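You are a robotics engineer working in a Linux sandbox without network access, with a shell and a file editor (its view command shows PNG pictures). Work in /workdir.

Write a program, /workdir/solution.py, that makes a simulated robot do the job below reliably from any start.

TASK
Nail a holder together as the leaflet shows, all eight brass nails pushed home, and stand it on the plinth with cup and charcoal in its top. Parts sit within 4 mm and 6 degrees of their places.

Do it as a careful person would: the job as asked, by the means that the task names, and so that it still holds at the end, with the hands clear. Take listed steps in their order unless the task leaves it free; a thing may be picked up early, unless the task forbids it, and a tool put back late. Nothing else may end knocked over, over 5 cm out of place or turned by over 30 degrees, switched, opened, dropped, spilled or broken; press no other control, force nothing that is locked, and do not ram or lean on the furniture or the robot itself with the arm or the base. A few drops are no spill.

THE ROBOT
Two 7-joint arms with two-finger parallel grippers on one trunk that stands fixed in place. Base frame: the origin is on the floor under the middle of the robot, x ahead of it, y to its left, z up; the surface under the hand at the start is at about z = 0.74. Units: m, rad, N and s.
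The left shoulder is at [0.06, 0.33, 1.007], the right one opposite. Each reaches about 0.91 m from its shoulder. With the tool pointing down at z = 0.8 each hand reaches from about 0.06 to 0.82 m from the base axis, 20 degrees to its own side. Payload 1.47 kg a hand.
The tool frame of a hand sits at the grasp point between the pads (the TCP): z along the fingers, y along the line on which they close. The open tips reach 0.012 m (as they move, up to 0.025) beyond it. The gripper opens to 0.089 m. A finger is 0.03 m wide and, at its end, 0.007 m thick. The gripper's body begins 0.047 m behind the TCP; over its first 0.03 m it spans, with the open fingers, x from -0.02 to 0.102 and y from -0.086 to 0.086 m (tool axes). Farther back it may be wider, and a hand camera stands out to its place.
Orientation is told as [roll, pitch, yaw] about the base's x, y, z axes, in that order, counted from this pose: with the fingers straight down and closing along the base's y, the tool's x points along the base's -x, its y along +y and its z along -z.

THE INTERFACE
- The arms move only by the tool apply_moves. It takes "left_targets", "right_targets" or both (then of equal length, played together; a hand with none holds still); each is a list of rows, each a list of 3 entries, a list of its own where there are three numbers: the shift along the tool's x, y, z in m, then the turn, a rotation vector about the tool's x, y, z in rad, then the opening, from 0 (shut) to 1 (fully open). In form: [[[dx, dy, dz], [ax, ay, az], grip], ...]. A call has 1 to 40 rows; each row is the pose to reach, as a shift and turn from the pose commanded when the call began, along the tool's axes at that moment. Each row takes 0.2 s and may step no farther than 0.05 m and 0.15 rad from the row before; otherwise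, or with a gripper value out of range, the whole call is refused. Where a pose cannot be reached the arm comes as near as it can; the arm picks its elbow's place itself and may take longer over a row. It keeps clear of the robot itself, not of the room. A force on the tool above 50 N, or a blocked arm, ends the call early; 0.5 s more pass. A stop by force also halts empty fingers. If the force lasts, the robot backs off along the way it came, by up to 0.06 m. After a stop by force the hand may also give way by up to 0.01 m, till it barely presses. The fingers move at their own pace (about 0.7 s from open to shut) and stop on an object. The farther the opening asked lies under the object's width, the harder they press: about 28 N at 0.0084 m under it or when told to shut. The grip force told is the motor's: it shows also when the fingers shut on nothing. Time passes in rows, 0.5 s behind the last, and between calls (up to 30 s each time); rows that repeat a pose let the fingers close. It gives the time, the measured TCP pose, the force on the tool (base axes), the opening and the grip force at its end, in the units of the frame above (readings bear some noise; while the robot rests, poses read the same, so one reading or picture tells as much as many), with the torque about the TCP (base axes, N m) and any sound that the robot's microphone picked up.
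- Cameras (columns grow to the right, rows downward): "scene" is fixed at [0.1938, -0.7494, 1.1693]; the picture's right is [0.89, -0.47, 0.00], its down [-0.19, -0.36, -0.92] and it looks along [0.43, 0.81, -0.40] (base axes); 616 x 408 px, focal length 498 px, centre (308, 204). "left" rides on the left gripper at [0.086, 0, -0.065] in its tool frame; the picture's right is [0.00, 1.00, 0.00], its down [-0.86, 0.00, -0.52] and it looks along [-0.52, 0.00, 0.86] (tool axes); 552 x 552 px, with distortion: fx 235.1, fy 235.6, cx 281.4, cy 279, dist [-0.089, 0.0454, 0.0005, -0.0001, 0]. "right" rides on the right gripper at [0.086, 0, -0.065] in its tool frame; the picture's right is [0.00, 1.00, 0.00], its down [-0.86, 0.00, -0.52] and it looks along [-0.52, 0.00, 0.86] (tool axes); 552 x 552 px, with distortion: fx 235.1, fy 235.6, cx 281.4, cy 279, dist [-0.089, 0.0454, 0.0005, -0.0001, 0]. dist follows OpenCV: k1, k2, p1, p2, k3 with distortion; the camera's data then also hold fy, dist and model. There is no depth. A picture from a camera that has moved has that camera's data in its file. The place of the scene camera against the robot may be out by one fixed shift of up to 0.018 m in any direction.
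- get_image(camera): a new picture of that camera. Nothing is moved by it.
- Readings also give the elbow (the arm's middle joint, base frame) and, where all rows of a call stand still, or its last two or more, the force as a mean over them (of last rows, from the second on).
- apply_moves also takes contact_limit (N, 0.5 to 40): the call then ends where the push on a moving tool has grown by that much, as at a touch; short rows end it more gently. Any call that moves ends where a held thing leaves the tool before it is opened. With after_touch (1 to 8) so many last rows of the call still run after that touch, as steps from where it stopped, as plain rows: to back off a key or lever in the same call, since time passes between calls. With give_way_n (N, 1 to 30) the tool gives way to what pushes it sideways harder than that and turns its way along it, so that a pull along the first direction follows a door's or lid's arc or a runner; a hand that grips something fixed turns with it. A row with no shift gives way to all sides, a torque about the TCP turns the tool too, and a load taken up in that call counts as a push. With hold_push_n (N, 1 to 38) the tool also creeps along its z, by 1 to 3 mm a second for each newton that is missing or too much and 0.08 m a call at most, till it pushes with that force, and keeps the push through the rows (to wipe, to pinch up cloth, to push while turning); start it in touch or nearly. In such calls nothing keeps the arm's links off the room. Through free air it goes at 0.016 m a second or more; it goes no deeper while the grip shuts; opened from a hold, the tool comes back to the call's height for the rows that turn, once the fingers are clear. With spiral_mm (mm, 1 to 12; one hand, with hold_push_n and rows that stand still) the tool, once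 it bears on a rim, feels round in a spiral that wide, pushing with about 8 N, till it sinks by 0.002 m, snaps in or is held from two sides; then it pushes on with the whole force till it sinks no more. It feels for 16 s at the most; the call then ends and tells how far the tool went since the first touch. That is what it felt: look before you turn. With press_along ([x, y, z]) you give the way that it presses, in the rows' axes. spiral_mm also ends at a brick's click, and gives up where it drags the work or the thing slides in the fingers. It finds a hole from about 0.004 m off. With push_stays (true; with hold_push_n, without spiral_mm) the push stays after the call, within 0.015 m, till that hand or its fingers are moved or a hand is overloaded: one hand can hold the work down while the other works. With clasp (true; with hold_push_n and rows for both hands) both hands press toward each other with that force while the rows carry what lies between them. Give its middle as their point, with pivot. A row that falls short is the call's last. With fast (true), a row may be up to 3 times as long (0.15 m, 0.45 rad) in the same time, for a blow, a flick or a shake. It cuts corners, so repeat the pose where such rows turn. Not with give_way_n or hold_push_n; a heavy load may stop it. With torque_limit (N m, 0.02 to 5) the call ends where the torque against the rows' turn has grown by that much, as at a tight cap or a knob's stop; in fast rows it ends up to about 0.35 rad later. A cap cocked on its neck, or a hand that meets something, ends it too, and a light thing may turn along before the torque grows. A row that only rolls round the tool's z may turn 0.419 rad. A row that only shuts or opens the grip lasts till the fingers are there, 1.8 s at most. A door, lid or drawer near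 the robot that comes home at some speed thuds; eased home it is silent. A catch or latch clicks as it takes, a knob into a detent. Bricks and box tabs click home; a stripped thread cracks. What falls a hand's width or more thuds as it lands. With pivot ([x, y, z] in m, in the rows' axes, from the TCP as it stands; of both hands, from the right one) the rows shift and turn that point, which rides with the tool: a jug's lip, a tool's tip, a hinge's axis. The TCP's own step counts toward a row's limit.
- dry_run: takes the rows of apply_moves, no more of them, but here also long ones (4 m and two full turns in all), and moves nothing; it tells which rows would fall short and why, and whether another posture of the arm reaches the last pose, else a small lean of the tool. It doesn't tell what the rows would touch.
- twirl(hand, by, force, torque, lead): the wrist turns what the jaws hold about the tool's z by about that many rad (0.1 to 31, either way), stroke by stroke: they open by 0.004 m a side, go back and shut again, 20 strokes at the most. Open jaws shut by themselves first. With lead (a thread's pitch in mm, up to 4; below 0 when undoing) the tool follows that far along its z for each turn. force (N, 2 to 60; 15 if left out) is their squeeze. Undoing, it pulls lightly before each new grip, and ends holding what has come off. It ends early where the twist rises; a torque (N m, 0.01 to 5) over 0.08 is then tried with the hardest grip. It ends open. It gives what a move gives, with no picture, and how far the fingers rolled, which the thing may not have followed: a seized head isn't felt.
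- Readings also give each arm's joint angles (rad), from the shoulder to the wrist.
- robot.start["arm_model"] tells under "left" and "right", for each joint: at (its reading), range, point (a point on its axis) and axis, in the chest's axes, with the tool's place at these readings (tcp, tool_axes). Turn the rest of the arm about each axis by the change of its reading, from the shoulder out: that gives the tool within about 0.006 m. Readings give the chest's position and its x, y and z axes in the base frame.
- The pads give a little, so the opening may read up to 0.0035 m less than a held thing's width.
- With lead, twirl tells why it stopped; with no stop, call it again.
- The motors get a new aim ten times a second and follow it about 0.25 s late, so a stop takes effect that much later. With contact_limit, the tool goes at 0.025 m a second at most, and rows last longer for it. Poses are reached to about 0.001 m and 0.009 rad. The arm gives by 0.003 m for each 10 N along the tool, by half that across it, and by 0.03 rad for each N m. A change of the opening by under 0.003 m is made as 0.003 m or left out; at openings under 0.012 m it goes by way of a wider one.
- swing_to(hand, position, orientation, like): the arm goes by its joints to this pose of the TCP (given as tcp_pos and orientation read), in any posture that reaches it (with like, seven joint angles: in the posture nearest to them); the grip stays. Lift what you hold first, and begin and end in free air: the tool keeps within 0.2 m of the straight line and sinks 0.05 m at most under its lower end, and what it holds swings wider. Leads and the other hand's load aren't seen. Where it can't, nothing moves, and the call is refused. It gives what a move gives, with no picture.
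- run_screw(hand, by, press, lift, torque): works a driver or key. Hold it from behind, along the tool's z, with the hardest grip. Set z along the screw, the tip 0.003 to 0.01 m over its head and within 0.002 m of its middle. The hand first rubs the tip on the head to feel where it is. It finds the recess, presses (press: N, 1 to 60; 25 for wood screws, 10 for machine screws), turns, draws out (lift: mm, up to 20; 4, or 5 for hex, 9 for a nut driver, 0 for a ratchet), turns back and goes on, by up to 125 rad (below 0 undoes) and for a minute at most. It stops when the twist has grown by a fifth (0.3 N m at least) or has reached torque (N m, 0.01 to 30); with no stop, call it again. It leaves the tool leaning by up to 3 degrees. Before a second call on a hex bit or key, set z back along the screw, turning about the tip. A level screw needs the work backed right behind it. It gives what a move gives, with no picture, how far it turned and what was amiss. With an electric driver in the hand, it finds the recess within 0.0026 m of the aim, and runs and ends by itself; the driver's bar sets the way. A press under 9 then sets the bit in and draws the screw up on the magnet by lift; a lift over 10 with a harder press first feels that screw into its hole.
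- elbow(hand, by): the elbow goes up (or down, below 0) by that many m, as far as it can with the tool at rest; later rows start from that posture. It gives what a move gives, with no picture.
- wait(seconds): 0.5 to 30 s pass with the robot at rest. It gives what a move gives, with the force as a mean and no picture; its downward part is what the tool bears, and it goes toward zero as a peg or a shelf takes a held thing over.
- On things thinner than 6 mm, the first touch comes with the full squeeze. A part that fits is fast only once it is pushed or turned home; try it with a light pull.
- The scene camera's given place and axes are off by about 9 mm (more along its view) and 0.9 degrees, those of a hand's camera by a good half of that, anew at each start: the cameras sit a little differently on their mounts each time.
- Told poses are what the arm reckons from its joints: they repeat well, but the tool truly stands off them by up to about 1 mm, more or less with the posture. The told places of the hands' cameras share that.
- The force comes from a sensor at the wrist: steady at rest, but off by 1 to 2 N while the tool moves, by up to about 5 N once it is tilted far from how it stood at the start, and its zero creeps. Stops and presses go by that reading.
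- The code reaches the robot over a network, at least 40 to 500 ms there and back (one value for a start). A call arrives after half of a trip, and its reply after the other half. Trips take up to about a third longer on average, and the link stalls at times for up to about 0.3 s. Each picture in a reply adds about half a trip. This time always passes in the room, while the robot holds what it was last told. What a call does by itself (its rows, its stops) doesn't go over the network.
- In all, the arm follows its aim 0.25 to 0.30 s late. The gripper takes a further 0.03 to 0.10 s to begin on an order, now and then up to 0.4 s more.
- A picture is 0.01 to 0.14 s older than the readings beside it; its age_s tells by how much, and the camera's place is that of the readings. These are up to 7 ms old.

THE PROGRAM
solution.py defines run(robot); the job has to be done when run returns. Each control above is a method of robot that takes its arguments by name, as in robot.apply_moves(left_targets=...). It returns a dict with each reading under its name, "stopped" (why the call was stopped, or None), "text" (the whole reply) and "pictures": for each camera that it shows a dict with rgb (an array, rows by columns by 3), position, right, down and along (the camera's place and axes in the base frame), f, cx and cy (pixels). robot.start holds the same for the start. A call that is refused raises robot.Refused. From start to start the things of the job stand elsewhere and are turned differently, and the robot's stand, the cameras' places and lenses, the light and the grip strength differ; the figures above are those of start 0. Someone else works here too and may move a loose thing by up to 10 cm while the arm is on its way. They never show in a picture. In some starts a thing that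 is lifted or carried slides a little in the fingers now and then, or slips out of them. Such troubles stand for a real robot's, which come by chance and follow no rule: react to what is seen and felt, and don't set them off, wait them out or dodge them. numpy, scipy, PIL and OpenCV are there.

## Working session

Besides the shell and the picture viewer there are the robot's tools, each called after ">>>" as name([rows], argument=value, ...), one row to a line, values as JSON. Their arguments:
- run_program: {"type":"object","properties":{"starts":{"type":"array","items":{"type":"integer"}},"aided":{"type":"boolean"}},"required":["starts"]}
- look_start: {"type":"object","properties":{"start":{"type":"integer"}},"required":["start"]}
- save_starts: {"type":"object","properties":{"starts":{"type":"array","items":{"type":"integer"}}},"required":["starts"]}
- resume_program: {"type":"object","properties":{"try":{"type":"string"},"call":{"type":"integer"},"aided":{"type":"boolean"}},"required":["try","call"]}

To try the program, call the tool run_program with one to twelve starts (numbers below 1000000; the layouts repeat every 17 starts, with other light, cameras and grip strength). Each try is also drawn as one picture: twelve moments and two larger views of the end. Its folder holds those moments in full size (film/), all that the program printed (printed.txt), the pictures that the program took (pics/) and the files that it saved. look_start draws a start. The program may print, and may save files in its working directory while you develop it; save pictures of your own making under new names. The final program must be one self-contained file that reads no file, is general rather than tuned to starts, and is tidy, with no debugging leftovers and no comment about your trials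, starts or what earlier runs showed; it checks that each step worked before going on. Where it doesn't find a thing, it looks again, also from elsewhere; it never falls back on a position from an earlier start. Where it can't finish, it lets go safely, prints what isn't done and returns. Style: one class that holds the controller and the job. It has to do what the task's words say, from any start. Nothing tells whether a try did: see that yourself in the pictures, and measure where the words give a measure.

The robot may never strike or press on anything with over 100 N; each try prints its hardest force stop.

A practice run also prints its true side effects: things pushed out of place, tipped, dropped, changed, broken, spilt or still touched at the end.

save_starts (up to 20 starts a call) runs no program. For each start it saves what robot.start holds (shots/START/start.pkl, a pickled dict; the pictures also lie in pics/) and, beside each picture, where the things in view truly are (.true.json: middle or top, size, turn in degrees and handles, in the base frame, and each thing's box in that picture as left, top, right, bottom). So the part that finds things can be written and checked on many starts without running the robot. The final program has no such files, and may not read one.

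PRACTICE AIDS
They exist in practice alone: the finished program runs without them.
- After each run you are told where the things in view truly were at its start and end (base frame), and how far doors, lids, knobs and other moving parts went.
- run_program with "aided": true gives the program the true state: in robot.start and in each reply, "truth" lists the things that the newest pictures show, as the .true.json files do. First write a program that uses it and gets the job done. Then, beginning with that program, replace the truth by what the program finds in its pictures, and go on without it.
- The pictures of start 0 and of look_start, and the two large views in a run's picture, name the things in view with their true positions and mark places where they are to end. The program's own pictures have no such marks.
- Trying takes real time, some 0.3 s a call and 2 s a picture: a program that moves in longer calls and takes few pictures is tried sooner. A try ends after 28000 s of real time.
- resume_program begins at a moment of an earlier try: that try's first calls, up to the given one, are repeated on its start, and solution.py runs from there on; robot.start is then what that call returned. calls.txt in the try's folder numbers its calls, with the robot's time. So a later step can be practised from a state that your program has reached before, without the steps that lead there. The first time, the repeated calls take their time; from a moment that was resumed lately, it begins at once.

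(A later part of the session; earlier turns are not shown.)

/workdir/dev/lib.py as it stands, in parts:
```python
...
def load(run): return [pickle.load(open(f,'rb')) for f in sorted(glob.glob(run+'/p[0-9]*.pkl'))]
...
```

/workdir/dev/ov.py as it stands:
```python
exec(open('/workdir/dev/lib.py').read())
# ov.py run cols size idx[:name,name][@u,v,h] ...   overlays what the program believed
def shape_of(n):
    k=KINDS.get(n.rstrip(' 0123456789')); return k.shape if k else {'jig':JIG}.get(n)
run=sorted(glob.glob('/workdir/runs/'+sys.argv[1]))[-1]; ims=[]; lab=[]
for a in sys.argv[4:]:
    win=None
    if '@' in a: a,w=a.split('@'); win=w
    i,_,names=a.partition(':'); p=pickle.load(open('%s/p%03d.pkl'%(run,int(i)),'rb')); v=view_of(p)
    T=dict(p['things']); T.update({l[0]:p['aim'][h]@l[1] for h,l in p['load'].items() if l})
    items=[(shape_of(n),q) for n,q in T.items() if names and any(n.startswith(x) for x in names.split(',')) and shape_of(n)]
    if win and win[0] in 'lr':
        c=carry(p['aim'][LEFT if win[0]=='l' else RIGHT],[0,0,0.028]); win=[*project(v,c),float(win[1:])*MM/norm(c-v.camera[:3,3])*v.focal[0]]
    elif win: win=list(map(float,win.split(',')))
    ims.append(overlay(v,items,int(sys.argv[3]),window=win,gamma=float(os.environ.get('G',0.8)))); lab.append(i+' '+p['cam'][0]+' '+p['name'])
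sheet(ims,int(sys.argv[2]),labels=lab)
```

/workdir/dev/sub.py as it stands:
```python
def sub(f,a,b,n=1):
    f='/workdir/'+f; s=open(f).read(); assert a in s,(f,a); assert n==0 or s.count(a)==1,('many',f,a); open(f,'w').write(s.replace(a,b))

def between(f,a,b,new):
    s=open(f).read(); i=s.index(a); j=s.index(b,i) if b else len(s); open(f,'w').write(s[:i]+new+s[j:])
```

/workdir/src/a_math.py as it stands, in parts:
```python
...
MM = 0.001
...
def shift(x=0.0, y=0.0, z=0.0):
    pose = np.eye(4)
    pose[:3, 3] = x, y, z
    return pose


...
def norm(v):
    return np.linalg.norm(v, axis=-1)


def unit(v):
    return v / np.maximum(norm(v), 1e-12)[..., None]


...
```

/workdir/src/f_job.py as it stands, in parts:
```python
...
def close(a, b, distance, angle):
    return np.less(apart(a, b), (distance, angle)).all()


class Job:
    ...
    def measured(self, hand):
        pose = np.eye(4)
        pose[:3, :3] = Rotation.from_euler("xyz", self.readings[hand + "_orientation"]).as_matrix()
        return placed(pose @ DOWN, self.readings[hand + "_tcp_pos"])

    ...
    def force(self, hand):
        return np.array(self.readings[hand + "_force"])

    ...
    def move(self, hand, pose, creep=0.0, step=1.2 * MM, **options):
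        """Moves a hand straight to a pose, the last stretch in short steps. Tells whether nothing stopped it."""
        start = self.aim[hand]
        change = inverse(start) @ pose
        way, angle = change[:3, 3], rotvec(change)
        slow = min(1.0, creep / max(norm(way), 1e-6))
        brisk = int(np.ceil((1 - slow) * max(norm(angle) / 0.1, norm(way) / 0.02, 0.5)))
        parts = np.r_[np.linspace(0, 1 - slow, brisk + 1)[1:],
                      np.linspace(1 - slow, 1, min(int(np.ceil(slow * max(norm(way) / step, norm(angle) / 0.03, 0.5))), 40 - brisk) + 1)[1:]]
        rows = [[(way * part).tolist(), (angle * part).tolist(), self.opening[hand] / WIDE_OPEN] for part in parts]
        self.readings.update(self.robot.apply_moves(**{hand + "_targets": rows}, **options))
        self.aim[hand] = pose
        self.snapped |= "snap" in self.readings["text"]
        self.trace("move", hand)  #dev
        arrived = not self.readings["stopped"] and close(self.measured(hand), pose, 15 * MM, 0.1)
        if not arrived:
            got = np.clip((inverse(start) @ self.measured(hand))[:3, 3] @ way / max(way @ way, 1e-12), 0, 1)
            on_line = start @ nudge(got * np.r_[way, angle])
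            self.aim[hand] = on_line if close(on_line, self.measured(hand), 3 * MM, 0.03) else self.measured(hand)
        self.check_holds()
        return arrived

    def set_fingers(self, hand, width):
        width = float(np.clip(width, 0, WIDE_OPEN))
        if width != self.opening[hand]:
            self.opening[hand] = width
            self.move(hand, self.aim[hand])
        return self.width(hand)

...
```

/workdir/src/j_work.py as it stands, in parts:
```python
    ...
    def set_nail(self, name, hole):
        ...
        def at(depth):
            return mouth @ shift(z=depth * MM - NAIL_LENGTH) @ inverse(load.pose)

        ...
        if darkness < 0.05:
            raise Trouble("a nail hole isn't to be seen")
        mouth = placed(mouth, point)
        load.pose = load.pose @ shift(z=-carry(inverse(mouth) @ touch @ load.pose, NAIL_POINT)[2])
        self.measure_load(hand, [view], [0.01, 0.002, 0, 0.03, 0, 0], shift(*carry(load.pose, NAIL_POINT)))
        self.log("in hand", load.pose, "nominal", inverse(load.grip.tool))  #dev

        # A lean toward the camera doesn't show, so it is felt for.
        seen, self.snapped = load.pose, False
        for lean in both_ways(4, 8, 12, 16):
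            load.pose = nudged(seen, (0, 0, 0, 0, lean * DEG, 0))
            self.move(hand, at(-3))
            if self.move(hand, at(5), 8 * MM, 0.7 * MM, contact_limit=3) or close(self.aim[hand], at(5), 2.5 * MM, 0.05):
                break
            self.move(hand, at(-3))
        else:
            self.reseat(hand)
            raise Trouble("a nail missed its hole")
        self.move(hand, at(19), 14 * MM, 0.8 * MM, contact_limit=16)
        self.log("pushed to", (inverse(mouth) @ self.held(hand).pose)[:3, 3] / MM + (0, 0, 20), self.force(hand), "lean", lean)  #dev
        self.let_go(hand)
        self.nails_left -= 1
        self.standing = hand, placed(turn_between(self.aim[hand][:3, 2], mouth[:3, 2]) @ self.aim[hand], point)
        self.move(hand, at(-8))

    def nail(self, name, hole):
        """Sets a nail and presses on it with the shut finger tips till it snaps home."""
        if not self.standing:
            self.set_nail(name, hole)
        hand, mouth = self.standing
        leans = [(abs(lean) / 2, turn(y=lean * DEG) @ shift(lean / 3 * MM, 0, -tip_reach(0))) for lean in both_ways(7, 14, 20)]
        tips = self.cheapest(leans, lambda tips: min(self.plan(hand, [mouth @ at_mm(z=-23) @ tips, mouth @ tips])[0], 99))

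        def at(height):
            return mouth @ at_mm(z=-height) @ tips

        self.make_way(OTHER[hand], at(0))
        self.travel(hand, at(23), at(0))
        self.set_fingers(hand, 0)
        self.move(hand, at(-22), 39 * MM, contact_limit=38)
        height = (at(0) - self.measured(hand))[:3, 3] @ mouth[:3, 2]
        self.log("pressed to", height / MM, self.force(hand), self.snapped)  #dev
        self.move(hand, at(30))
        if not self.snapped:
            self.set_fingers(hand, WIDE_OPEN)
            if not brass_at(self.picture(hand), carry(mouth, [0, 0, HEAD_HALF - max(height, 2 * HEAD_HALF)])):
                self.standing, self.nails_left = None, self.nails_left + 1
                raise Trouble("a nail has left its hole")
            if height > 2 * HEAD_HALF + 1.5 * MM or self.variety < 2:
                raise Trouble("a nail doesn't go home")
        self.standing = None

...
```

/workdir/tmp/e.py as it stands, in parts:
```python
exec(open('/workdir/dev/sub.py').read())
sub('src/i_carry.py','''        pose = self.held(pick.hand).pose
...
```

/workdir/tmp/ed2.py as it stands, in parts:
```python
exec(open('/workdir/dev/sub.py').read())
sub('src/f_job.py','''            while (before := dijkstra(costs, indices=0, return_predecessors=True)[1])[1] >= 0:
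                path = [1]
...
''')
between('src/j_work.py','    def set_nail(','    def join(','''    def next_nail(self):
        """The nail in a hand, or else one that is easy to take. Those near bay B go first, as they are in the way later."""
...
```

```bash
cd /workdir && for s in 18 24 27 30; do echo == $s; grep -B1 "pressed to" runs/024_start$s/log.txt | grep -v "^--" | cut -c1-200 | sed 's/   \. / /' | head -24; done
```

```text
== 18
#114 244s move l <[534.8 210.7 863.4] [0.1 3.8 -179.9]> e [1.9 -0.6 26.4] F [-1.2 0.7 3.7] w 0 21.8 heard: snap stopped in row 31 (left hand): CONTACT
#114 244s pressed to 4.2214 [-1.2 0.7 3.7] True
#152 320s move l <[535 277.6 863.4] [0.1 3.8 -179.7]> e [1.9 -0.7 26.9] F [-1.5 -0.2 3.4] w 0 21.9 heard: snap stopped in row 29 (left hand): CONTACT
#152 320s pressed to 4.7533 [-1.5 -0.2 3.4] True
#192 402s move l <[635 202.3 869.9] [0.2 4.2 180]> e [2.5 -0.6 26.7] F [-1.3 0.1 3.2] w 0 22.5 heard: snap stopped in row 34 (left hand): CONTACT
#192 402s pressed to 4.5225 [-1.3 0.1 3.2] True
#316 656s move l <[635.1 286.9 869.7] [0.3 4.4 -179.7]> e [3.3 0.1 26.8] F [-0.4 -0.9 3.1] w 0 21.8 heard: snap stopped in row 34 (left hand): CONTACT
#316 656s pressed to 4.5516 [-0.4 -0.9 3.1] True
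#450 942s move l <[533.7 59 862.6] [-0.2 -4.2 0.1]> e [1.3 -2.4 25.7] F [-0.3 0.7 3.6] w 0 22.8 heard: snap stopped in row 33 (left hand): CONTACT
#450 942s pressed to 3.5561 [-0.3 0.7 3.6] True
#567 1201s move l <[532.8 128.5 862.5] [1.2 3.6 -164.7]> e [-0.5 -0.1 25.7] F [-1.2 0 4.8] w 0 22 heard: snap stopped in row 31 (left hand): CONTACT
#567 1201s pressed to 3.6869 [-1.2 0 4.8] True
#912 1822s move r <[634.3 54.5 868.1] [0.9 -4.6 0.2]> e [1.3 2.2 25.4] F [-11.4 -7.9 29.5] w 0 22.3 heard: snap
#912 1822s pressed to 3.1979 [-11.4 -7.9 29.5] True
== 24
#116 277s move l <[433.9 58.3 863.5] [-0.1 -4.1 -0.2]> e [1 -3 26.5] F [-0.7 0 2.9] w 0 22.3 heard: snap stopped in row 28 (left hand): CONTACT
#116 277s pressed to 4.4203 [-0.7 0 2.9] True
#150 357s move l <[433.8 126.7 863.7] [0.2 4.4 179.5]> e [1.6 -2.2 27] F [-1.1 0.2 3.9] w 0 22.9 heard: snap stopped in row 28 (left hand): CONTACT
#150 357s pressed to 4.8841 [-1.1 0.2 3.9] True
#187 438s move l <[534 50.7 870.2] [0.4 4.3 180]> e [1.7 -2.7 27] F [-1.7 0.4 2.8] w 0 22.2 heard: snap stopped in row 33 (left hand): CONTACT
#187 438s pressed to 4.8007 [-1.7 0.4 2.8] True
#223 521s move l <[535.4 135.3 870.3] [-0.2 -4 0]> e [2.9 -2 27.2] F [-1.1 -0.1 2.5] w 0 22.7 heard: snap stopped in row 30 (left hand): CONTACT
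#223 521s pressed to 5.0132 [-1.1 -0.1 2.5] True
#333 763s move l <[433.5 -95.2 860.4] [0.2 4.8 179.7]> e [0.4 -6.3 23.5] F [-8.4 3.6 34] w 0 22.4 heard: snap
#333 763s pressed to 1.4619 [-8.4 3.6 34] True
#376 864s move l <[436 -14.3 870.7] [0.2 4.6 -179.9]> e [1.4 -2.9 31.6] F [-0.5 0.1 2.9] w 0 22.8 stopped in row 27 (left hand): CONTACT
#376 864s pressed to 9.4432 [-0.5 0.1 2.9] False
#432 982s move l <[442 -11.6 855.7] [-1.3 -3.4 -3.5]> e [2.8 -0.2 12.5] F [-4.3 7 22.3] w 0 23.5
#432 982s pressed to -9.624 [-4.3 7 22.3] False
== 27
#113 273s move l <[530.6 59.4 862.9] [0 -3.8 -0.3]> e [-1.2 -1.1 25.4] F [-2.2 0.6 3.3] w 0 22.6 heard: snap stopped in row 31 (left hand): CONTACT
#113 273s pressed to 3.399 [-2.2 0.6 3.3] True
#154 368s move l <[530.8 127.4 862.7] [0 3.4 179.7]> e [-1 -1.1 25.4] F [-1.8 0.5 4.1] w 0 21.6 heard: snap stopped in row 30 (left hand): CONTACT
#154 368s pressed to 3.4347 [-1.8 0.5 4.1] True
#192 455s move l <[630.8 52.1 868.8] [0.1 3.7 180]> e [-0.6 -0.4 25.4] F [-0.9 0.1 3.2] w 0 22.2 heard: snap stopped in row 34 (left hand): CONTACT
#192 455s pressed to 3.3972 [-0.9 0.1 3.2] True
#248 588s move l <[630.9 136.1 869.1] [-1.1 -3.4 15]> e [-0.1 -1 25.9] F [-1.7 0 2.6] w 0 22.1 heard: snap stopped in row 33 (left hand): CONTACT
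#248 588s pressed to 3.9149 [-1.7 0 2.6] True
#346 816s move l <[531.8 -94.1 859.5] [0.4 4.2 179.6]> e [0.6 -5.1 22.3] F [-8.5 2 28.5] w 0 22.9
#346 816s pressed to 0.2615 [-8.5 2 28.5] False
#617 1410s move r <[528.1 -76.9 850.9] [-4.6 3.6 177.1]> e [-0.1 4.6 11.2] F [-7.4 1.2 19.9] w 0 21.8
#617 1410s pressed to -11.1364 [-7.4 1.2 19.9] False
== 30
#112 237s move l <[532.5 261.4 863.3] [0 3.5 -179.8]> e [-0.3 -0 25.8] F [-1.1 -0.3 3.5] w 0 22.3 heard: snap stopped in row 29 (left hand): CONTACT
#112 237s pressed to 3.7605 [-1.1 -0.3 3.5] True
#153 320s move l <[532.4 328.2 863] [0.9 3.5 -164.8]> e [-0 -0.5 25.9] F [-1.7 -0.3 4.5] w 0 21.7 heard: snap stopped in row 29 (left hand): CONTACT
#153 320s pressed to 3.8523 [-1.7 -0.3 4.5] True
#190 393s move l <[631.6 252.8 869.6] [0 3.3 -179.9]> e [-0.4 -0.1 26.3] F [-2 0.5 3.8] w 0 21.6 heard: snap stopped in row 32 (left hand): CONTACT
#190 393s pressed to 4.3075 [-2 0.5 3.8] True
#227 463s move l <[631.7 337.1 869.5] [0.2 3.6 -179.9]> e [-1.1 -0.1 25.3] F [-1.5 -0.3 3.8] w 0 22.8 heard: snap stopped in row 32 (left hand): CONTACT
#227 463s pressed to 3.2937 [-1.5 -0.3 3.8] True
#340 684s move l <[532.1 106.2 871.6] [0.8 4 179.7]> e [0.2 -4.8 33.8] F [-1.7 0.9 4.5] w 0 22.8 stopped in row 25 (left hand): CONTACT
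#340 684s pressed to 11.6782 [-1.7 0.9 4.5] False
#347 698s move l <[531.3 110.1 870.4] [0.5 3.3 -180]> e [-0.6 -0.9 32.6] F [-1.8 -0.1 3.9] w 0 21.8 stopped in row 25 (left hand): CONTACT
#347 698s pressed to 10.5477 [-1.8 -0.1 3.9] False
#354 712s move l <[531 110.2 869.7] [0.5 3.6 -179.9]> e [-0.9 -0.8 31.9] F [-1 -0.1 3.6] w 0 21.7 stopped in row 25 (left hand): CONTACT
#354 712s pressed to 9.867 [-1 -0.1 3.6] False
#361 728s move l <[531.3 110.5 868] [0.2 3.7 180]> e [-0.6 -0.5 30.2] F [-0.6 -0.1 4.1] w 0 21.4 stopped in row 26 (left hand): CONTACT
#361 728s pressed to 8.154 [-0.6 -0.1 4.1] False
#368 744s move l <[531.6 110.1 862.7] [0.3 3.7 -179.9]> e [-0.3 -0.9 24.9] F [-0.7 -0.2 4.6] w 0 22.2 heard: snap stopped in row 31 (left hand): CONTACT
#368 744s pressed to 2.8435 [-0.7 -0.2 4.6] True
#417 844s move l <[531.8 178.6 862.6] [0.6 3.7 -179.9]> e [-1 0.3 26.2] F [-1.1 0.4 4.5] w 0 21.5 heard: snap stopped in row 30 (left hand): CONTACT
#417 844s pressed to 4.2321 [-1.1 0.4 4.5] True
#466 940s move l <[631.4 102.6 868.6] [0.6 3.6 -179.9]> e [-1 -0.3 25.4] F [-1.7 0.6 4.5] w 0 21.5 heard: snap stopped in row 32 (left hand): CONTACT
#466 940s pressed to 3.3658 [-1.7 0.6 4.5] True
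#549 1105s move l <[632 186.6 868.8] [-1.1 -3.4 15.5]> e [-0.5 -0.3 26.2] F [-2 0.6 4.1] w 0 22.1 heard: snap stopped in row 32 (left hand): CONTACT
#549 1105s pressed to 4.1359 [-2 0.6 4.1] True
```

```bash
cd /workdir && dev/L 024_start30 325 370 200; cat dev/nt.py dev/tr.py
```

```text
#325 654s swing l <[525.7 -9.6 888] [23.2 -1.1 164.7]> e [0.9 -0.1 0.1] F [-0.1 -0.5 0.7] w 9.2 28.5 q [-0 0.4 0.6 1.8 0.2 0.8 0.1]
#326 656s swing l <[529.5 118.4 904.7] [0.3 3.4 -179.9]> e [-0.2 0.6 -0.1] F [-0.3 -0.2 0.6] w 9.2 27.8 q [0.3 0.2 0.1 2 -0.1 0.9 0.5]
#327 657s move l <[529.5 118.2 884.8] [0.3 3.3 -179.9]> e [-0.2 0.4 0] F [0.2 -0.3 1] w 9.2 28.2
#328 657s pic 58 l set_nail<nail
#328 657s refit nail 2 0.7688 <[531.2 117.5 864.8] [-176.7 2.5 -89.8]> by [0.471 0.5826 -0.0043] [2.817 -0 0] True
#329 658s move l <[529.5 119.4 884.6] [2.9 3.2 -179.9]> e [0.3 0 -0.1] F [0.1 -0.2 0.8] w 9.2 28.6
#330 663s move l <[529.8 119 874.7] [2.9 3.2 -179.9]> e [-0.5 -0.3 8] F [0.2 -0.2 1.2] w 9.2 27.8 stopped in row 23 (left hand): CONTACT
#331 664s move l <[529.8 112.2 882.8] [2.8 3.2 -179.9]> e [-0 -0.1 0.1] F [-0.2 -0.2 0.4] w 9.2 27.9
#332 664s pic 59 l set_nail<nail
#332 664s refit keyhole panel 2 0.8968 <[582.9 144.6 834.3] [-0.6 -3.5 0.1]> by [0.0434 0.2884 0.4968] [-0.312 -0.1391 0.0059] 3
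#332 664s hole [-0.699 0.1991 -0.0419] 0.311
#332 664s refit nail 2 0.8097 <[531.5 110.6 863.3] [-176.8 0.8 -89.9]> by [0.068 0.047 0.0166] [0.8226 -0 -0] True
#332 664s in hand <[0.7 0.7 19.6] [-0 -3.6 90]> nominal <[0 0 20.6] [0 0 90]>
#333 666s move l <[529.4 113.4 878.4] [4 3.4 -179.8]> e [0.4 0.2 0.7] F [0.3 -0.3 1] w 9.2 28
#334 669s move l <[529.2 113.7 869.1] [4 3.4 -179.8]> e [-0.2 0.6 -0.6] F [0.2 -0.3 0.6] w 9.2 27.5
#335 673s move l <[533.2 111.9 865.1] [4.2 4.1 -179.8]> e [3 -1.1 9.4] F [-1.3 0.8 13.3] w 9.2 27.7
#335 673s pushed to [1.2626 -3.7723 9.7837] [-1.3 0.8 13.3] lean 0
#336 675s move l <[533 111.9 864.9] [4.1 4.1 -179.8]> e [2.8 -1.1 9.2] F [0 -0.2 1] w 15.7 0.2
#337 676s move l <[528.8 113.2 882] [3.9 3.3 -179.8]> e [0.1 0 -0.7] F [0.1 -0.2 0.7] w 15.7 0.2
#338 677s move l <[529.6 111.9 882.6] [0.5 3.4 -179.9]> e [0.3 0.6 -0.2] F [0 -0.3 0.6] w 15.7 0.1
#339 678s move l <[529.3 111.7 882.5] [0.5 3.4 180]> e [-0 0.4 -0.3] F [-0.1 -0.3 0.6] w 0 22.8
#340 684s move l <[532.1 106.2 871.6] [0.8 4 179.7]> e [0.2 -4.8 33.8] F [-1.7 0.9 4.5] w 0 22.8 stopped in row 25 (left hand): CONTACT
#340 684s pressed to 11.6782 [-1.7 0.9 4.5] False
#341 684s move l <[528.6 111.7 888.2] [0.6 3.1 -179.8]> e [-0.3 0.4 -1.5] F [-0.1 -0.2 0.6] w 0 22.1
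#342 686s move l <[528.7 111.4 888.4] [0.2 3.2 -179.9]> e [-0.2 0.1 -1.3] F [-0.3 -0.3 0.6] w 88.7 0
#343 686s pic 60 l nail<persist
#343 686s TROUBLE a nail doesn't go home 
#343 686s === STATE 343 trouble
#344 689s swing l <[419.9 300.2 960.1] [0.2 0.1 134.9]> e [-0.1 0.2 0.1] F [-0.1 -0.1 1] w 88.7 0 q [0.2 -0.4 -0.1 2.4 -0 1.1 -0.7]
#345 691s swing l <[529.9 110.7 882.8] [0 3.4 -179.9]> e [0.6 -0.6 0] F [0 0 0.7] w 88.7 0 q [0.4 0.2 0 2 -0 0.8 0.5]
#346 692s move l <[530 111.2 882.8] [0.5 3.3 -179.9]> e [0.7 -0.1 0] F [-0.2 -0.4 0.7] w 0 22.3
#347 698s move l <[531.3 110.1 870.4] [0.5 3.3 -180]> e [-0.6 -0.9 32.6] F [-1.8 -0.1 3.9] w 0 21.8 stopped in row 25 (left hand): CONTACT
#347 698s pressed to 10.5477 [-1.8 -0.1 3.9] False
#348 699s move l <[528.7 111.4 888.8] [0.5 3.3 -179.9]> e [-0.2 0.1 -0.9] F [-0.2 -0.1 1] w 0 22.7
#349 700s move l <[528.9 111.3 889] [0.5 3.3 -179.9]> e [-0 -0 -0.7] F [0 -0.2 0.9] w 88.7 0.1
#350 700s pic 61 l nail<persist
#350 700s TROUBLE a nail doesn't go home 
#350 700s === STATE 350 trouble
#351 702s swing l <[420 300.2 960.2] [0 0.2 -179.7]> e [0 0.2 0.2] F [-0.3 -0.4 1] w 88.7 0 q [0.1 -0.4 -0 2.4 -0 1.1 0.1]
#352 704s swing l <[530 112.6 883.9] [0.3 3.2 -179.9]> e [0.7 1.3 1.1] F [-0.2 -0.2 0.8] w 88.7 0.1 q [0.4 0.2 0 2 -0 0.8 0.5]
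#353 707s move l <[529.5 111.4 882.6] [0.3 3.2 -179.9]> e [0.2 0.1 -0.2] F [-0.2 -0.2 0.9] w 0 22.6
#354 712s move l <[531 110.2 869.7] [0.5 3.6 -179.9]> e [-0.9 -0.8 31.9] F [-1 -0.1 3.6] w 0 21.7 stopped in row 25 (left hand): CONTACT
#354 712s pressed to 9.867 [-1 -0.1 3.6] False
#355 713s move l <[528.9 111.3 888.2] [0.4 3.4 180]> e [-0 -0 -1.5] F [0 -0.2 0.6] w 0 22.2
#356 715s move l <[528.9 111.3 888.2] [0.4 3.4 180]> e [-0 -0 -1.5] F [-0.1 -0.3 0.7] w 88.7 0
#357 715s pic 62 l nail<persist
#357 715s TROUBLE a nail doesn't go home 
#357 715s === STATE 357 trouble
#358 718s swing l <[419.9 299.8 960] [0 0.3 89.9]> e [-0.1 -0.2 0] F [-0.1 -0.5 0.8] w 88.7 0 q [0.2 -0.4 -0.1 2.4 -0 1.1 -1.5]
#359 721s swing l <[529.7 110.8 882.7] [0.1 3.4 180]> e [0.4 -0.5 -0.1] F [0.1 -0.7 0.8] w 88.7 0 q [0.5 0.2 -0 2 -0 0.8 0.5]
#360 723s move l <[529.7 111 882.5] [0.1 3.4 -180]> e [0.4 -0.3 -0.3] F [0.1 -0.4 0.9] w 0 22.9
#361 728s move l <[531.3 110.5 868] [0.2 3.7 180]> e [-0.6 -0.5 30.2] F [-0.6 -0.1 4.1] w 0 21.4 stopped in row 26 (left hand): CONTACT
#361 728s pressed to 8.154 [-0.6 -0.1 4.1] False
#362 730s move l <[528.2 111.4 888.2] [0.2 3.6 -180]> e [-0.7 0.1 -1.5] F [0 -0.3 0.9] w 0 22.8
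#363 731s move l <[528.6 111.3 888.6] [0.2 3.6 -180]> e [-0.3 -0 -1.1] F [-0.1 -0.3 0.9] w 88.7 0
#364 731s pic 63 l nail<persist
#364 731s TROUBLE a nail doesn't go home 
#364 731s === STATE 364 trouble
#365 734s swing l <[419.4 299.7 960.1] [0 0.1 134.8]> e [-0.6 -0.3 0.1] F [-0.2 -0.3 0.8] w 88.7 0 q [0.2 -0.4 -0.1 2.4 -0 1.1 -0.7]
#366 736s swing l <[528.8 110.7 882.3] [0.3 3.3 -180]> e [-0.5 -0.6 -0.5] F [-0.9 -0.2 0.2] w 88.7 0.1 q [0.4 0.2 0 2 -0 0.8 0.5]
#367 737s move l <[529.1 111.2 882.6] [0.3 3.3 -179.9]> e [-0.2 -0.1 -0.2] F [0.1 0.1 0.7] w 0 18.9
#368 744s move l <[531.6 110.1 862.7] [0.3 3.7 -179.9]> e [-0.3 -0.9 24.9] F [-0.7 -0.2 4.6] w 0 22.2 heard: snap stopped in row 31 (left hand): CONTACT
#368 744s pressed to 2.8435 [-0.7 -0.2 4.6] True
#369 745s move l <[528.9 111.5 888] [0.2 3.2 -179.8]> e [-0 0.2 -1.7] F [0.2 -0.3 0.6] w 0 18.9
#369 745s === STATE 369 after push nail 1 home in keyhole panel 2
#369 745s === STEP push nail 2 home in keyhole panel 2
#369 745s fetch nail 3 left 2.3 g426 right 1.0 g24 left 0.0 g1
#370 753s move l <[529.2 111.3 888.3] [0.2 3.3 -179.8]> e [0.3 -0 -1.4] F [0.2 -0.4 0.8] w 88.7 0.2
exec(open('/workdir/dev/lib.py').read())
# nt.py run idx... : true nails near the tool
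for i in map(int,sys.argv[2:]):
    p=pickle.load(open('/workdir/runs/%s/p%03d.pkl'%(sys.argv[1],i),'rb'))
    for t in p['truth']:
        if 'dome' in t['name'] and norm(t['centre']-p['tool'][:3,3])<float(os.environ.get('R',0.14)): print(i,p['name'],(carry(inverse(p['tool']),t['centre'])/MM).round(1),t['centre'],'tilt',t.get('tilt'),'yaw',t['yaw'])
import pickle,sys
run=sys.argv[1]; key=sys.argv[2]
for i in sys.argv[3:]:
    p=pickle.load(open('/workdir/runs/%s/p%03d.pkl'%(run,int(i)),'rb'))
    print(i,[{k:v for k,v in t.items() if k not in('box','name','handles')} for t in p['truth'] or [] if key in t['name']])
```

```bash
cd /workdir && R=0.05 python3 dev/nt.py 024_start30 59 60 61 62 63; python3 dev/tr.py 024_start30 drilled 57 59 60 63 68 | cut -c1-900; H=25 python3 dev/ov.py 024_start30 4 400 59@281,330,90 60@281,330,90 61@281,330,90 63@281,330,90
```

```text
59 set_nail<nail [ 0.6 -0.3 29.1] [0.532, 0.111, 0.854] tilt 3 yaw -179.0
57 [{'centre': [0.584, 0.108, 0.802], 'size': [0.152, 0.066, 0.008], 'yaw': 175.0, 'tilt': 90, 'foot_top_z': [0.769, 0.836]}, {'centre': [0.583, 0.183, 0.802], 'size': [0.152, 0.066, 0.008], 'yaw': -175.0, 'tilt': 90, 'foot_top_z': [0.769, 0.835]}, {'centre': [0.583, 0.145, 0.834], 'size': [0.158, 0.096, 0.008], 'yaw': -180.0, 'tilt': 4, 'foot_top_z': [0.825, 0.843]}, {'centre': [0.584, 0.146, 0.769], 'size': [0.158, 0.096, 0.008], 'yaw': -180.0, 'tilt': 176, 'foot_top_z': [0.761, 0.778]}]
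59 [{'centre': [0.584, 0.108, 0.802], 'size': [0.152, 0.066, 0.008], 'yaw': 175.0, 'tilt': 90, 'foot_top_z': [0.769, 0.836]}, {'centre': [0.583, 0.183, 0.802], 'size': [0.152, 0.066, 0.008], 'yaw': -175.0, 'tilt': 90, 'foot_top_z': [0.769, 0.835]}, {'centre': [0.583, 0.145, 0.834], 'size': [0.158, 0.096, 0.008], 'yaw': -180.0, 'tilt': 4, 'foot_top_z': [0.825, 0.843]}, {'centre': [0.584, 0.146, 0.769], 'size': [0.158, 0.096, 0.008], 'yaw': -180.0, 'tilt': 176, 'foot_top_z': [0.761, 0.778]}]
60 [{'centre': [0.583, 0.108, 0.802], 'size': [0.152, 0.066, 0.008], 'yaw': 175.0, 'tilt': 90, 'foot_top_z': [0.768, 0.835]}, {'centre': [0.581, 0.183, 0.802], 'size': [0.152, 0.066, 0.008], 'yaw': -176.0, 'tilt': 90, 'foot_top_z': [0.769, 0.835]}, {'centre': [0.584, 0.145, 0.834], 'size': [0.158, 0.096, 0.008], 'yaw': -180.0, 'tilt': 4, 'foot_top_z': [0.825, 0.843]}, {'centre': [0.583, 0.145, 0.77], 'size': [0.158, 0.096, 0.008], 'yaw': -180.0, 'tilt': 177, 'foot_top_z': [0.761, 0.778]}]
63 [{'centre': [0.584, 0.108, 0.802], 'size': [0.152, 0.066, 0.008], 'yaw': 175.0, 'tilt': 89, 'foot_top_z': [0.768, 0.835]}, {'centre': [0.583, 0.183, 0.801], 'size': [0.152, 0.066, 0.008], 'yaw': -175.0, 'tilt': 90, 'foot_top_z': [0.768, 0.835]}, {'centre': [0.584, 0.145, 0.834], 'size': [0.158, 0.096, 0.008], 'yaw': -180.0, 'tilt': 4, 'foot_top_z': [0.825, 0.843]}, {'centre': [0.584, 0.145, 0.77], 'size': [0.158, 0.096, 0.008], 'yaw': -180.0, 'tilt': 177, 'foot_top_z': [0.761, 0.778]}]
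68 [{'centre': [0.584, 0.108, 0.802], 'size': [0.152, 0.066, 0.008], 'yaw': 175.0, 'tilt': 90, 'foot_top_z': [0.768, 0.835]}, {'centre': [0.584, 0.183, 0.802], 'size': [0.152, 0.066, 0.008], 'yaw': -175.0, 'tilt': 90, 'foot_top_z': [0.768, 0.835]}, {'centre': [0.584, 0.145, 0.834], 'size': [0.158, 0.096, 0.008], 'yaw': -180.0, 'tilt': 4, 'foot_top_z': [0.825, 0.843]}, {'centre': [0.584, 0.145, 0.77], 'size': [0.158, 0.096, 0.008], 'yaw': -180.0, 'tilt': 177, 'foot_top_z': [0.761, 0.778]}]
```

View /workdir/tmp/m.png

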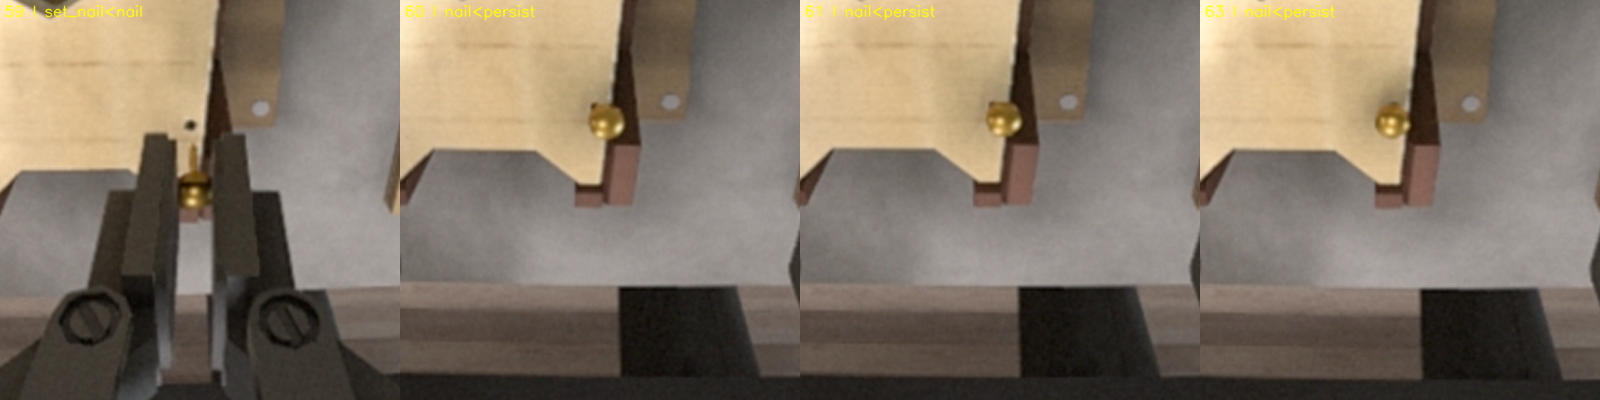

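```bash
cd /workdir && python3 - <<'E'
exec(open('/workdir/dev/sub.py').read())
sub('src/f_job.py','''        arrived = not self.readings["stopped"] and close(self.measured(hand), pose, 15 * MM, 0.1)''',
'''        arrived = not self.readings["stopped"] and close(self.measured(hand), pose, (15 + 1.5 * norm(self.force(hand))) * MM, 0.1)''')
sub('src/f_job.py','''    def set_fingers(self, hand, width):''','''    def press(self, hand, goal, most):
        """Pushes straight toward a pose till it is reached, the force is at its most or something snaps, and eases off.

        The arm sags sideways under the load, which is made up for step by step.
        """
        idle, way, self.snapped = self.force(hand), unit((goal - self.aim[hand])[:3, 3]), False
        self.move(hand, goal, 1, 0.8 * MM, contact_limit=3)
        for _ in range(30):
            missing = (goal - self.measured(hand))[:3, 3]
            self.log("   press", missing @ way / MM, (missing - missing @ way * way) / MM, (idle - self.force(hand)) @ way, ((idle - self.force(hand)) - (idle - self.force(hand)) @ way * way)[:2])  #dev
            if missing @ way < 0.5 * MM or (idle - self.force(hand)) @ way > most or self.snapped:
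                break
            self.move(hand, shift(*missing + (3 * MM - missing @ way) * way) @ self.aim[hand], 1)
        self.move(hand, shift(*-(missing @ way) * way) @ goal, 1, 4 * MM)

    def set_fingers(self, hand, width):''')
sub('src/j_work.py','''        seen, self.snapped = load.pose, False
''','''        seen = load.pose
''')
sub('src/j_work.py','''        self.move(hand, at(19), 14 * MM, 0.8 * MM, contact_limit=16)
''','''        self.press(hand, at(15), 16)
''')
sub('src/j_work.py','''        self.move(hand, at(-22), 39 * MM, contact_limit=38)
''','''        self.press(hand, at(0), 42)
''')
E
dev/L 024_start30 636 656 230; python3 dev/tr.py 024_start30 cup 110 112 113 114;  python3 dev/tr.py 024_start30 charcoal 111 112 113 114; python3 dev/ov.py 024_start30 3 520 112:cup@281,300,150 113:cup@281,300,150 114@281,300,150
```

```text
#636 1283s swing r <[653.9 -122.7 977.4] [5.9 1 -173]> e [0.1 0.8 -0.3] F [-0.4 -1.7 0.3] w 88.7 0.1 q [0.3 0.6 0.1 1.2 -0.1 1.4 0.3]
#637 1285s swing r <[751 -186.7 817.8] [-0.2 7.9 -171.9]> e [0.2 0.9 0.2] F [-0.3 -1.6 0.4] w 88.7 0.1 q [0.2 0.9 0 1.2 -0 0.9 0.1]
#638 1286s move r <[759.9 -185.1 816.1] [-0.2 7.8 -172]> e [-0.4 0.5 1.1] F [-0.2 -1.5 0.3] w 88.7 0.1
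#639 1286s pic 111 r take<fetch
#639 1286s refit charcoal 0.818 <[762.8 -184.9 747.2] [-0.1 0.1 9.9]> by [-0.86 0.256 -0.974] [-0.082 0.1245 1.9495] 17
#640 1288s move r <[759.7 -184.8 814.7] [-0.1 7.9 -169.9]> e [0.2 0.7 0.7] F [-0.3 -1.6 0.2] w 43.9 0.1
#641 1291s move r <[759.7 -184.9 774.3] [-0.1 7.9 -169.9]> e [0.2 0.6 0.3] F [-0.3 -1.6 0.4] w 43.9 0.1
#642 1292s move r <[759.2 -186.1 774.4] [-0.2 7.9 -169.9]> e [-0.3 -0.6 0.4] F [-0.2 -1.6 0.4] w 32.8 26.3
#643 1295s move r <[759.5 -185.6 814.1] [-0.1 7.9 -169.9]> e [-0 -0.1 0.1] F [-0.3 -1.7 0.2] w 32.8 26.8
#644 1296s move r <[750.6 -187.5 816.4] [-0.2 7.9 -169.9]> e [0.5 -0.1 -0.2] F [-0.2 -1.5 0.5] w 32.8 25.9
#645 1299s swing r <[689.8 -67 987] [2 12.5 -132.1]> e [0 -0.2 -0.1] F [-0.4 -1.6 0.4] w 32.8 27 q [0.4 0.6 0 1.2 0.1 1.1 -0.5]
#646 1300s swing r <[615 -7.5 979.1] [-0.9 8.1 -100.6]> e [0.3 -0.7 -0.2] F [0.1 -1.6 0.1] w 32.8 27 q [0.4 0.5 0.1 1.3 0.1 1.2 -0.9]
#647 1301s move r <[614.5 -7.2 954.3] [-0.9 8 -100.1]> e [-0.2 -0.4 -0] F [-0.3 -1.4 0.4] w 32.8 26.3
#648 1301s pic 112 r place<persist
#648 1301s refit charcoal 0.9352 <[614.6 -4.8 925.7] [0.6 1.3 83.3]> by [-1.6229 0.1047 1.1362] [0.0836 -1.3465 -3.2865] 27
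#648 1301s refit cup 0.8132 <[616.4 -4 861.8] [0.9 0 80.2]> by [1.5372 -1.0467 -1.3317] [-0.0192 -0.0347 0.3767] 8
#649 1304s move r <[616.9 -7.2 949.8] [-1.3 9.3 -103.1]> e [0.6 -0.1 0.5] F [0.1 -2 0.6] w 32.8 25.9
#650 1307s move r <[616.2 -7 902.9] [-1.3 9.3 -103.1]> e [-0.1 0.1 11.1] F [-0.3 -1.6 0.9] w 32.8 26.6 stopped in row 9 (right hand): CONTACT
#651 1308s move r <[616.1 -7 902.9] [-1.3 9.3 -103.1]> e [-0.2 0.1 0] F [-0.1 -1.7 0.4] w 32.8 26.1
#652 1309s move r <[616.1 -7 902.9] [-1.3 9.3 -103.1]> e [-0.2 0.1 0] F [-0.3 -1.5 0.3] w 34.7 0
#653 1312s move r <[615.7 -7.2 973.1] [-1.3 9.3 -103.1]> e [-0.6 -0.1 0.2] F [-0.2 -1.9 -0.2] w 34.7 0
#654 1318s move r <[615.8 -7 972.8] [-1.3 9.2 -103.2]> e [-0.5 0.1 -0.1] F [-0.1 -1.6 -0.4] w 42.8 0
#655 1318s pic 113 r place<persist
#655 1318s refit cup 0.5271 <[620.4 5.6 861.5] [0.9 0.1 78.4]> by [4.0893 9.5753 -0.261] [-0.0778 0.0599 -1.7928] 19
#655 1318s sits charcoal 0.206 <[0.4 0.1 -0.1] [-0 0 -0]>
#655 1318s refit charcoal 0.5695 <[623 15.1 879.5] [0.2 4.1 75]> by [2.416 9.1067 9.0971] [-4.0224 0.2143 -3.2928] 25
#655 1318s TROUBLE the charcoal doesn't sit in its place 
#655 1318s === STATE 655 trouble
#656 1321s swing r <[418.7 -300.2 959.6] [0 0.1 -89.9]> e [-1.3 -0.2 -0.4] F [-0.8 -1.4 -0.1] w 42.8 0.1 q [0.1 -0.4 -0 2.4 -0 1.1 -1.5]
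#656 1321s fetch charcoal left 5.3 g0 left 4.9 g0
110 [{'centre': [0.617, -0.003, 0.884], 'size': [0.084, 0.072, 0.04], 'yaw': -100.0, 'tilt': 0, 'foot_top_z': [0.864, 0.904]}]
112 [{'centre': [0.617, -0.003, 0.884], 'size': [0.084, 0.072, 0.04], 'yaw': -100.0, 'tilt': 0, 'foot_top_z': [0.864, 0.904]}]
113 [{'centre': [0.617, -0.003, 0.954], 'size': [0.084, 0.072, 0.04], 'yaw': -100.0, 'tilt': 0, 'foot_top_z': [0.934, 0.975]}]
114 [{'centre': [0.42, -0.299, 0.941], 'size': [0.084, 0.072, 0.04], 'yaw': -88.0, 'tilt': 10, 'foot_top_z': [0.914, 0.969]}]
111 [{'centre': [0.764, -0.184, 0.748], 'size': [0.033, 0.033, 0.016], 'yaw': 31.0, 'tilt': 0, 'foot_top_z': [0.74, 0.756]}]
112 [{'centre': [0.615, -0.002, 0.928], 'size': [0.033, 0.033, 0.016], 'yaw': 101.0, 'tilt': 1, 'foot_top_z': [0.92, 0.936]}]
113 [{'centre': [0.616, -0.003, 0.947], 'size': [0.033, 0.033, 0.016], 'yaw': 98.0, 'tilt': 1, 'foot_top_z': [0.938, 0.955]}]
114 [{'centre': [0.42, -0.3, 0.934], 'size': [0.033, 0.033, 0.016], 'yaw': 111.0, 'tilt': 10, 'foot_top_z': [0.923, 0.945]}]
```

View /workdir/tmp/m.png

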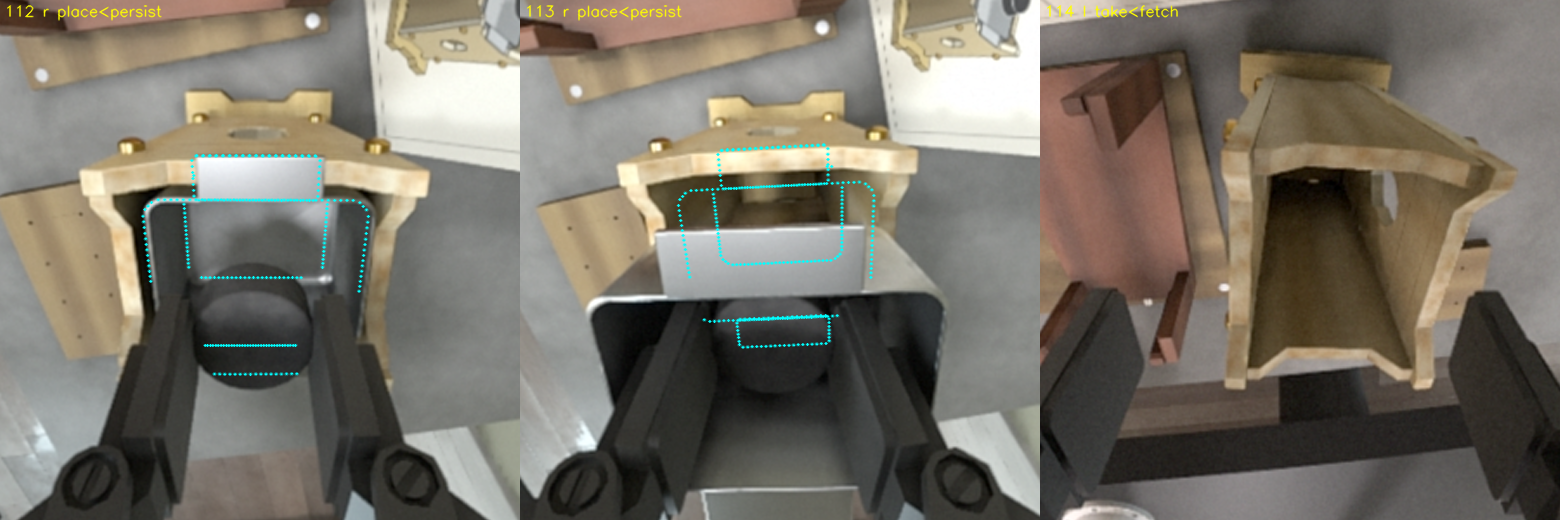

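```bash
cd /workdir && cat dev/t_inhand.py; cat dev/nails.py; dev/G 024_start18 560 1300 170 | grep -v "push?" | head -70
```

```text
exec(open('/workdir/dev/lib.py').read())
rng=np.random.default_rng(0)
def crit(p,pose,blur):
    c=nail_cover(p,pose,blur); return c@unit(p.yellow-p.yellow.mean()), norm(c@p.colours)
for run in sys.argv[1:]:
    for f in sorted(glob.glob('/workdir/runs/%s/p[0-9]*.pkl'%run)):
        p=pickle.load(open(f,'rb'))
        if not p['name'].startswith('set_nail') or not p['truth']: continue
        v=view_of(p); T=[carry(inverse(p['tool']),t['centre'])/MM for t in p['truth'] if 'dome' in t['name']]; T=[t for t in T if norm(t-(0,0,29))<15]
        L=p['load'][p['cam']][1].copy()
        if not T or abs(L[0,2])>.05: continue
        L=placed(turn(z=heading(L)),(0,0,T[0][2]*MM-0.0088))
        pose=p['tool']@L; patch=patch_of(v,carry(pose,NAIL_BALLS[:,:3]),11*MM)
        xs=np.arange(-10,10.1,.5); C=np.array([max((crit(patch,p['tool']@at_mm(x,y)@L,.6*MM) for y in(-.6,0,.6)),key=lambda c:c[0]*c[1]) for x in xs])
        e=[xs[c.argmax()]-T[0][0] for c in (C[:,0],C[:,1],C[:,0]*C[:,1])]
        print(run[4:],f[-7:-4],np.round(e,1),C.max(0).round(2),'<<<' if max(map(abs,e))>1.6 else '')
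exec(open('/workdir/dev/lib.py').read())
# nails.py size cols run... : crops of every hand-over (near) and set_nail picture
S=int(sys.argv[1]); ims=[]; lab=[]
for r in sys.argv[3:]:
    r,_,only=r.partition(':')
    for f in sorted(glob.glob('/workdir/runs/%s/p[0-9]*.pkl'%r)):
        if only and str(int(f[-7:-4])) not in only.split(','): continue
        p=pickle.load(open(f,'rb'))
        if only or p['name'].startswith('set_nail'):
            v=view_of(p); h=p['cam'] if p['load'][p['cam']] else OTHER[p['cam']]
            c=carry(p['aim'][h]@p['load'][h][1],[0,0,0.008]) if p['load'][h] else carry(p['aim'][p['cam']],[0,0,.06])
            ims.append(overlay(v,[],S,window=[*project(v,c),float(os.environ.get('H',17))*MM/norm(c-v.camera[:3,3])*v.focal[0]],gamma=0.7)); lab.append(r[9:]+':'+str(int(f[-7:-4]))+' #%d'%p['call'])
sheet(ims,int(sys.argv[2]),labels=lab)
#562 1190s pushed to [0.47 -0.57 14.48] [-1.4 -0.3 9.1] lean 0
#567 1201s pressed to 3.68 [-1.2 0 4.8] True
#568 1202s === STEP push nail 3 home in keyhole panel 2
#568 1202s fetch fallen nail 12 left 2.8 g21 right 0.2 g0
#574 1214s refit fallen nail 12 0.95 <[504.6 17.1 741.8] [-0 0 95.1]> by[3.25 -0.41 -0.20] [-0.01 -0.03 1.29] True
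#578 1222s TROUBLE the left hand missed the fallen nail 12 
#604 1267s fallen nail 0.16 [501.10 19.61 744.5] 0.54 <[502.2 22.2 742] [0 -0 -1.1]>
#614 1282s fallen nail 0.09 [483.10 24.11 756.5] 0.16 <[483.7 25.8 756.5] [16.4 90 0]>
#621 1294s fallen nail 0.08 [592.60 81.11 842.37] 0.05 <[591.8 82.9 842.4] [-52.8 90 0]>
#630 1306s fallen nail 0.08 [667.60 24.11 756.5] 0.32 <[670.4 24.3 756.5] [174.9 90 0]>
#675 1369s fallen nail 0.13 [504 19.42 744.5] 0.62 <[502.7 22.3 742] [0 -0 1.9]>
#678 1404s refit fallen nail 13 0.92 <[502 16 741.5] [0.1 -0 3.3]> by[-0.75 -6.30 -0.48] [0.05 -0.00 1.40] True
#707 1455s fallen nail 0.21 [499.98 20.01 756.5] 0.58 <[499.3 18.7 754] [-0 0 1.6]>
#718 1473s fallen nail 0.17 [499.98 18.51 744.5] 0.52 <[499.7 21.8 742] [0 -0 -1.1]>
#729 1493s fallen nail 0.08 [481.98 24.51 756.5] 0.26 <[482.5 25.4 756.5] [13.9 90 0]>
#744 1517s fallen nail 0.08 [666.48 23.01 756.5] 0.36 <[669.4 23.6 756.5] [159.1 90 0]>
#792 1588s fallen nail 0.22 [499.5 22.42 756.5] 0.62 <[499.7 19 754] [0 0 1.3]>
#792 1588s fetch fallen nail 14 right 1.0 g14 left 0.0 g1
#796 1597s refit fallen nail 14 0.33 <[501.4 27 754.1] [0 0 78]> by[1.72 7.99 0.14] [-0.01 0.02 1.65] True
#796 1597s TROUBLE the fallen nail 14 isn't where it was 
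#820 1636s fallen nail 0.22 [499.17 20.01 756.5] 0.42 <[500.2 19 754] [-0 -0 -18.2]>
#830 1653s fallen nail 0.20 [499.17 18.51 744.5] 0.50 <[498.1 21 742] [0 0 1.9]>
#842 1670s fallen nail 0.09 [481.17 29.01 756.5] 0.15 <[481.7 29.4 756.5] [25.7 90 0]>
#849 1684s fallen nail 0.08 [427.17 -48.98 757.67] 0.29 <[428.2 -49.6 757.7] [63 90 0]>
#857 1698s fallen nail 0.07 [565.17 -29.48 744.5] 0.69 <[564.8 -33.6 744.5] [-3.6 90 0]>
#857 1698s aside fallen nail 15 right 11.19 597
#860 1715s refit fallen nail 15 0.77 <[569.4 -26.9 744.6] [90 -0 91.4]> by[4.59 6.75 0.05] [0.02 -0.00 -2.21] True
#860 1715s TROUBLE the fallen nail 15 lies otherwise than it seemed 
#861 1717s fetch nail 2 right 2.4 g405 left 1.0 g22 right 0.2 g1
#864 1725s refit nail 2 0.95 <[528.4 -61 744.3] [90 0 -28.9]> by[0.06 1.63 -0.24] [-0.01 0.02 0.20] True
#870 1739s refused 3 <[428.4 -12.2 878.2] [-16.6 51.8 -82.2]> [0.12 0.31 0.23 2.10 0.96 1.15 -2.10]
#877 1752s refit nail 2 0.85 <[419.5 10.1 876.5] [43.5 -24.5 -170.7]> by[0.08 1.05 1.75] [2.83 -8.29 0.51] True
#890 1774s refit nail 2 0.92 <[413.7 17.8 949.8] [63.1 49 165.7]> by[-0.60 0.44 -1.57] [-0 0 -0] True
#900 1792s refit nail 2 0.80 <[632 61 871.4] [176.3 -10.3 90.9]> by[-0.13 -0.00 -0.02] [-10.11 -0 0] True
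#904 1801s refit keyhole panel 2 0.85 <[584 94.3 833.4] [0 -3.6 -0.1]> by[0.04 -1.11 -0.22] [-0.25 0.17 -0.35] 3
#904 1801s hole [-0.49 0.09 -0.03] 0.25
#904 1801s refit nail 2 0.83 <[632.7 52.7 867.9] [176.3 0.9 90.1]> by[0.13 -0.31 -0.08] [1.26 -0 0] True
#904 1801s in hand <[-0 -0.4 19.7] [-0 8.8 90]> nominal <[0 0 20.6] [0 0 90]>
#907 1810s pushed to [1.38 0.74 12.23] [-4.1 -2.7 9.6] lean 0
#912 1822s pressed to 3.19 [-11.4 -7.9 29.5] True
#913 1824s === STEP push nail 4 home in keyhole panel 2
#920 1868s refit fallen nail 15 0.81 <[567.3 -25.3 744.9] [90 -0.1 87.9]> by[-2.13 1.52 0.33] [0.05 0.04 -3.44] True
#954 1936s fallen nail 0.19 [500.80 22.17 756.5] 0.56 <[499.9 19 754] [-0 0 1]>
#962 1948s fallen nail 0.10 [598.30 85.17 842.55] 0.09 <[600.3 93.4 842.6] [106.5 90 0]>
#974 1968s fallen nail 0.08 [667.30 22.17 756.5] 0.25 <[667 22.6 756.5] [178 90 0]>
#1021 2037s fallen nail 0.20 [499.5 20.92 756.5] 0.58 <[499.5 18.8 754] [0 0 -0.5]>
#1031 2058s fallen nail 0.14 [496.5 17.92 744.5] 0.78 <[501.4 18.3 742] [0 -0 -11.8]>
#1031 2058s fetch fallen nail 16 right 3.1 g20 left 0.0 g0
#1034 2067s refit fallen nail 16 0.39 <[498.2 20.9 741.7] [0 0 94.7]> by[-3.25 2.58 -0.34] [-0.04 0.00 1.48] True
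#1034 2067s TROUBLE the fallen nail 16 isn't where it was 
#1056 2100s fallen nail 0.17 [497.94 20.78 756.5] 0.59 <[499.6 18.8 754] [-0 -0 0.7]>
#1066 2118s fallen nail 0.16 [499.44 17.78 744.5] 0.80 <[495.1 16.1 744.5] [-17 90 0]>
#1069 2152s refit fallen nail 17 0.92 <[492.9 15 744.5] [60.5 90 70.9]> by[-2.25 -1.12 -0.02] [0.01 -0.00 -6.60] True
#1072 2157s TROUBLE the right hand met something 
#1096 2196s fallen nail 0.21 [499.86 20.46 756.5] 0.60 <[499.2 19.6 754] [0 0 -1.9]>
#1096 2196s fetch fallen nail 18 right 1.0 g15 left 0.0 g0
#1100 2207s refit fallen nail 18 0 <[499.2 19.6 754] [0 -0 88.1]> by[0 0 0] [0 0 0] True
#1100 2207s TROUBLE the fallen nail 18 isn't where it was 
#1123 2247s fallen nail 0.20 [498.72 22.10 756.5] 0.60 <[499.2 19.5 754] [0 0 -0.9]>
#1123 2247s fetch fallen nail 19 right 1.4 g15 left 0.0 g0
#1126 2257s refit fallen nail 19 0 <[499.2 19.5 754] [0 -0 74.1]> by[0 0 0] [0 0 0] True
#1126 2257s TROUBLE the fallen nail 19 isn't where it was 
#1152 2299s fallen nail 0.20 [500.24 22.04 756.5] 0.64 <[499.3 19.8 754] [-0 -0 1.6]>
#1152 2299s fetch fallen nail 20 right 1.1 g17 left 0.0 g0
#1155 2309s refit fallen nail 20 0.92 <[499.5 20 754.1] [0 -0 92.7]> by[0.15 0.19 0.11] [0.00 0.03 1.04] True
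#1159 2316s TROUBLE the right hand missed the fallen nail 20 
```

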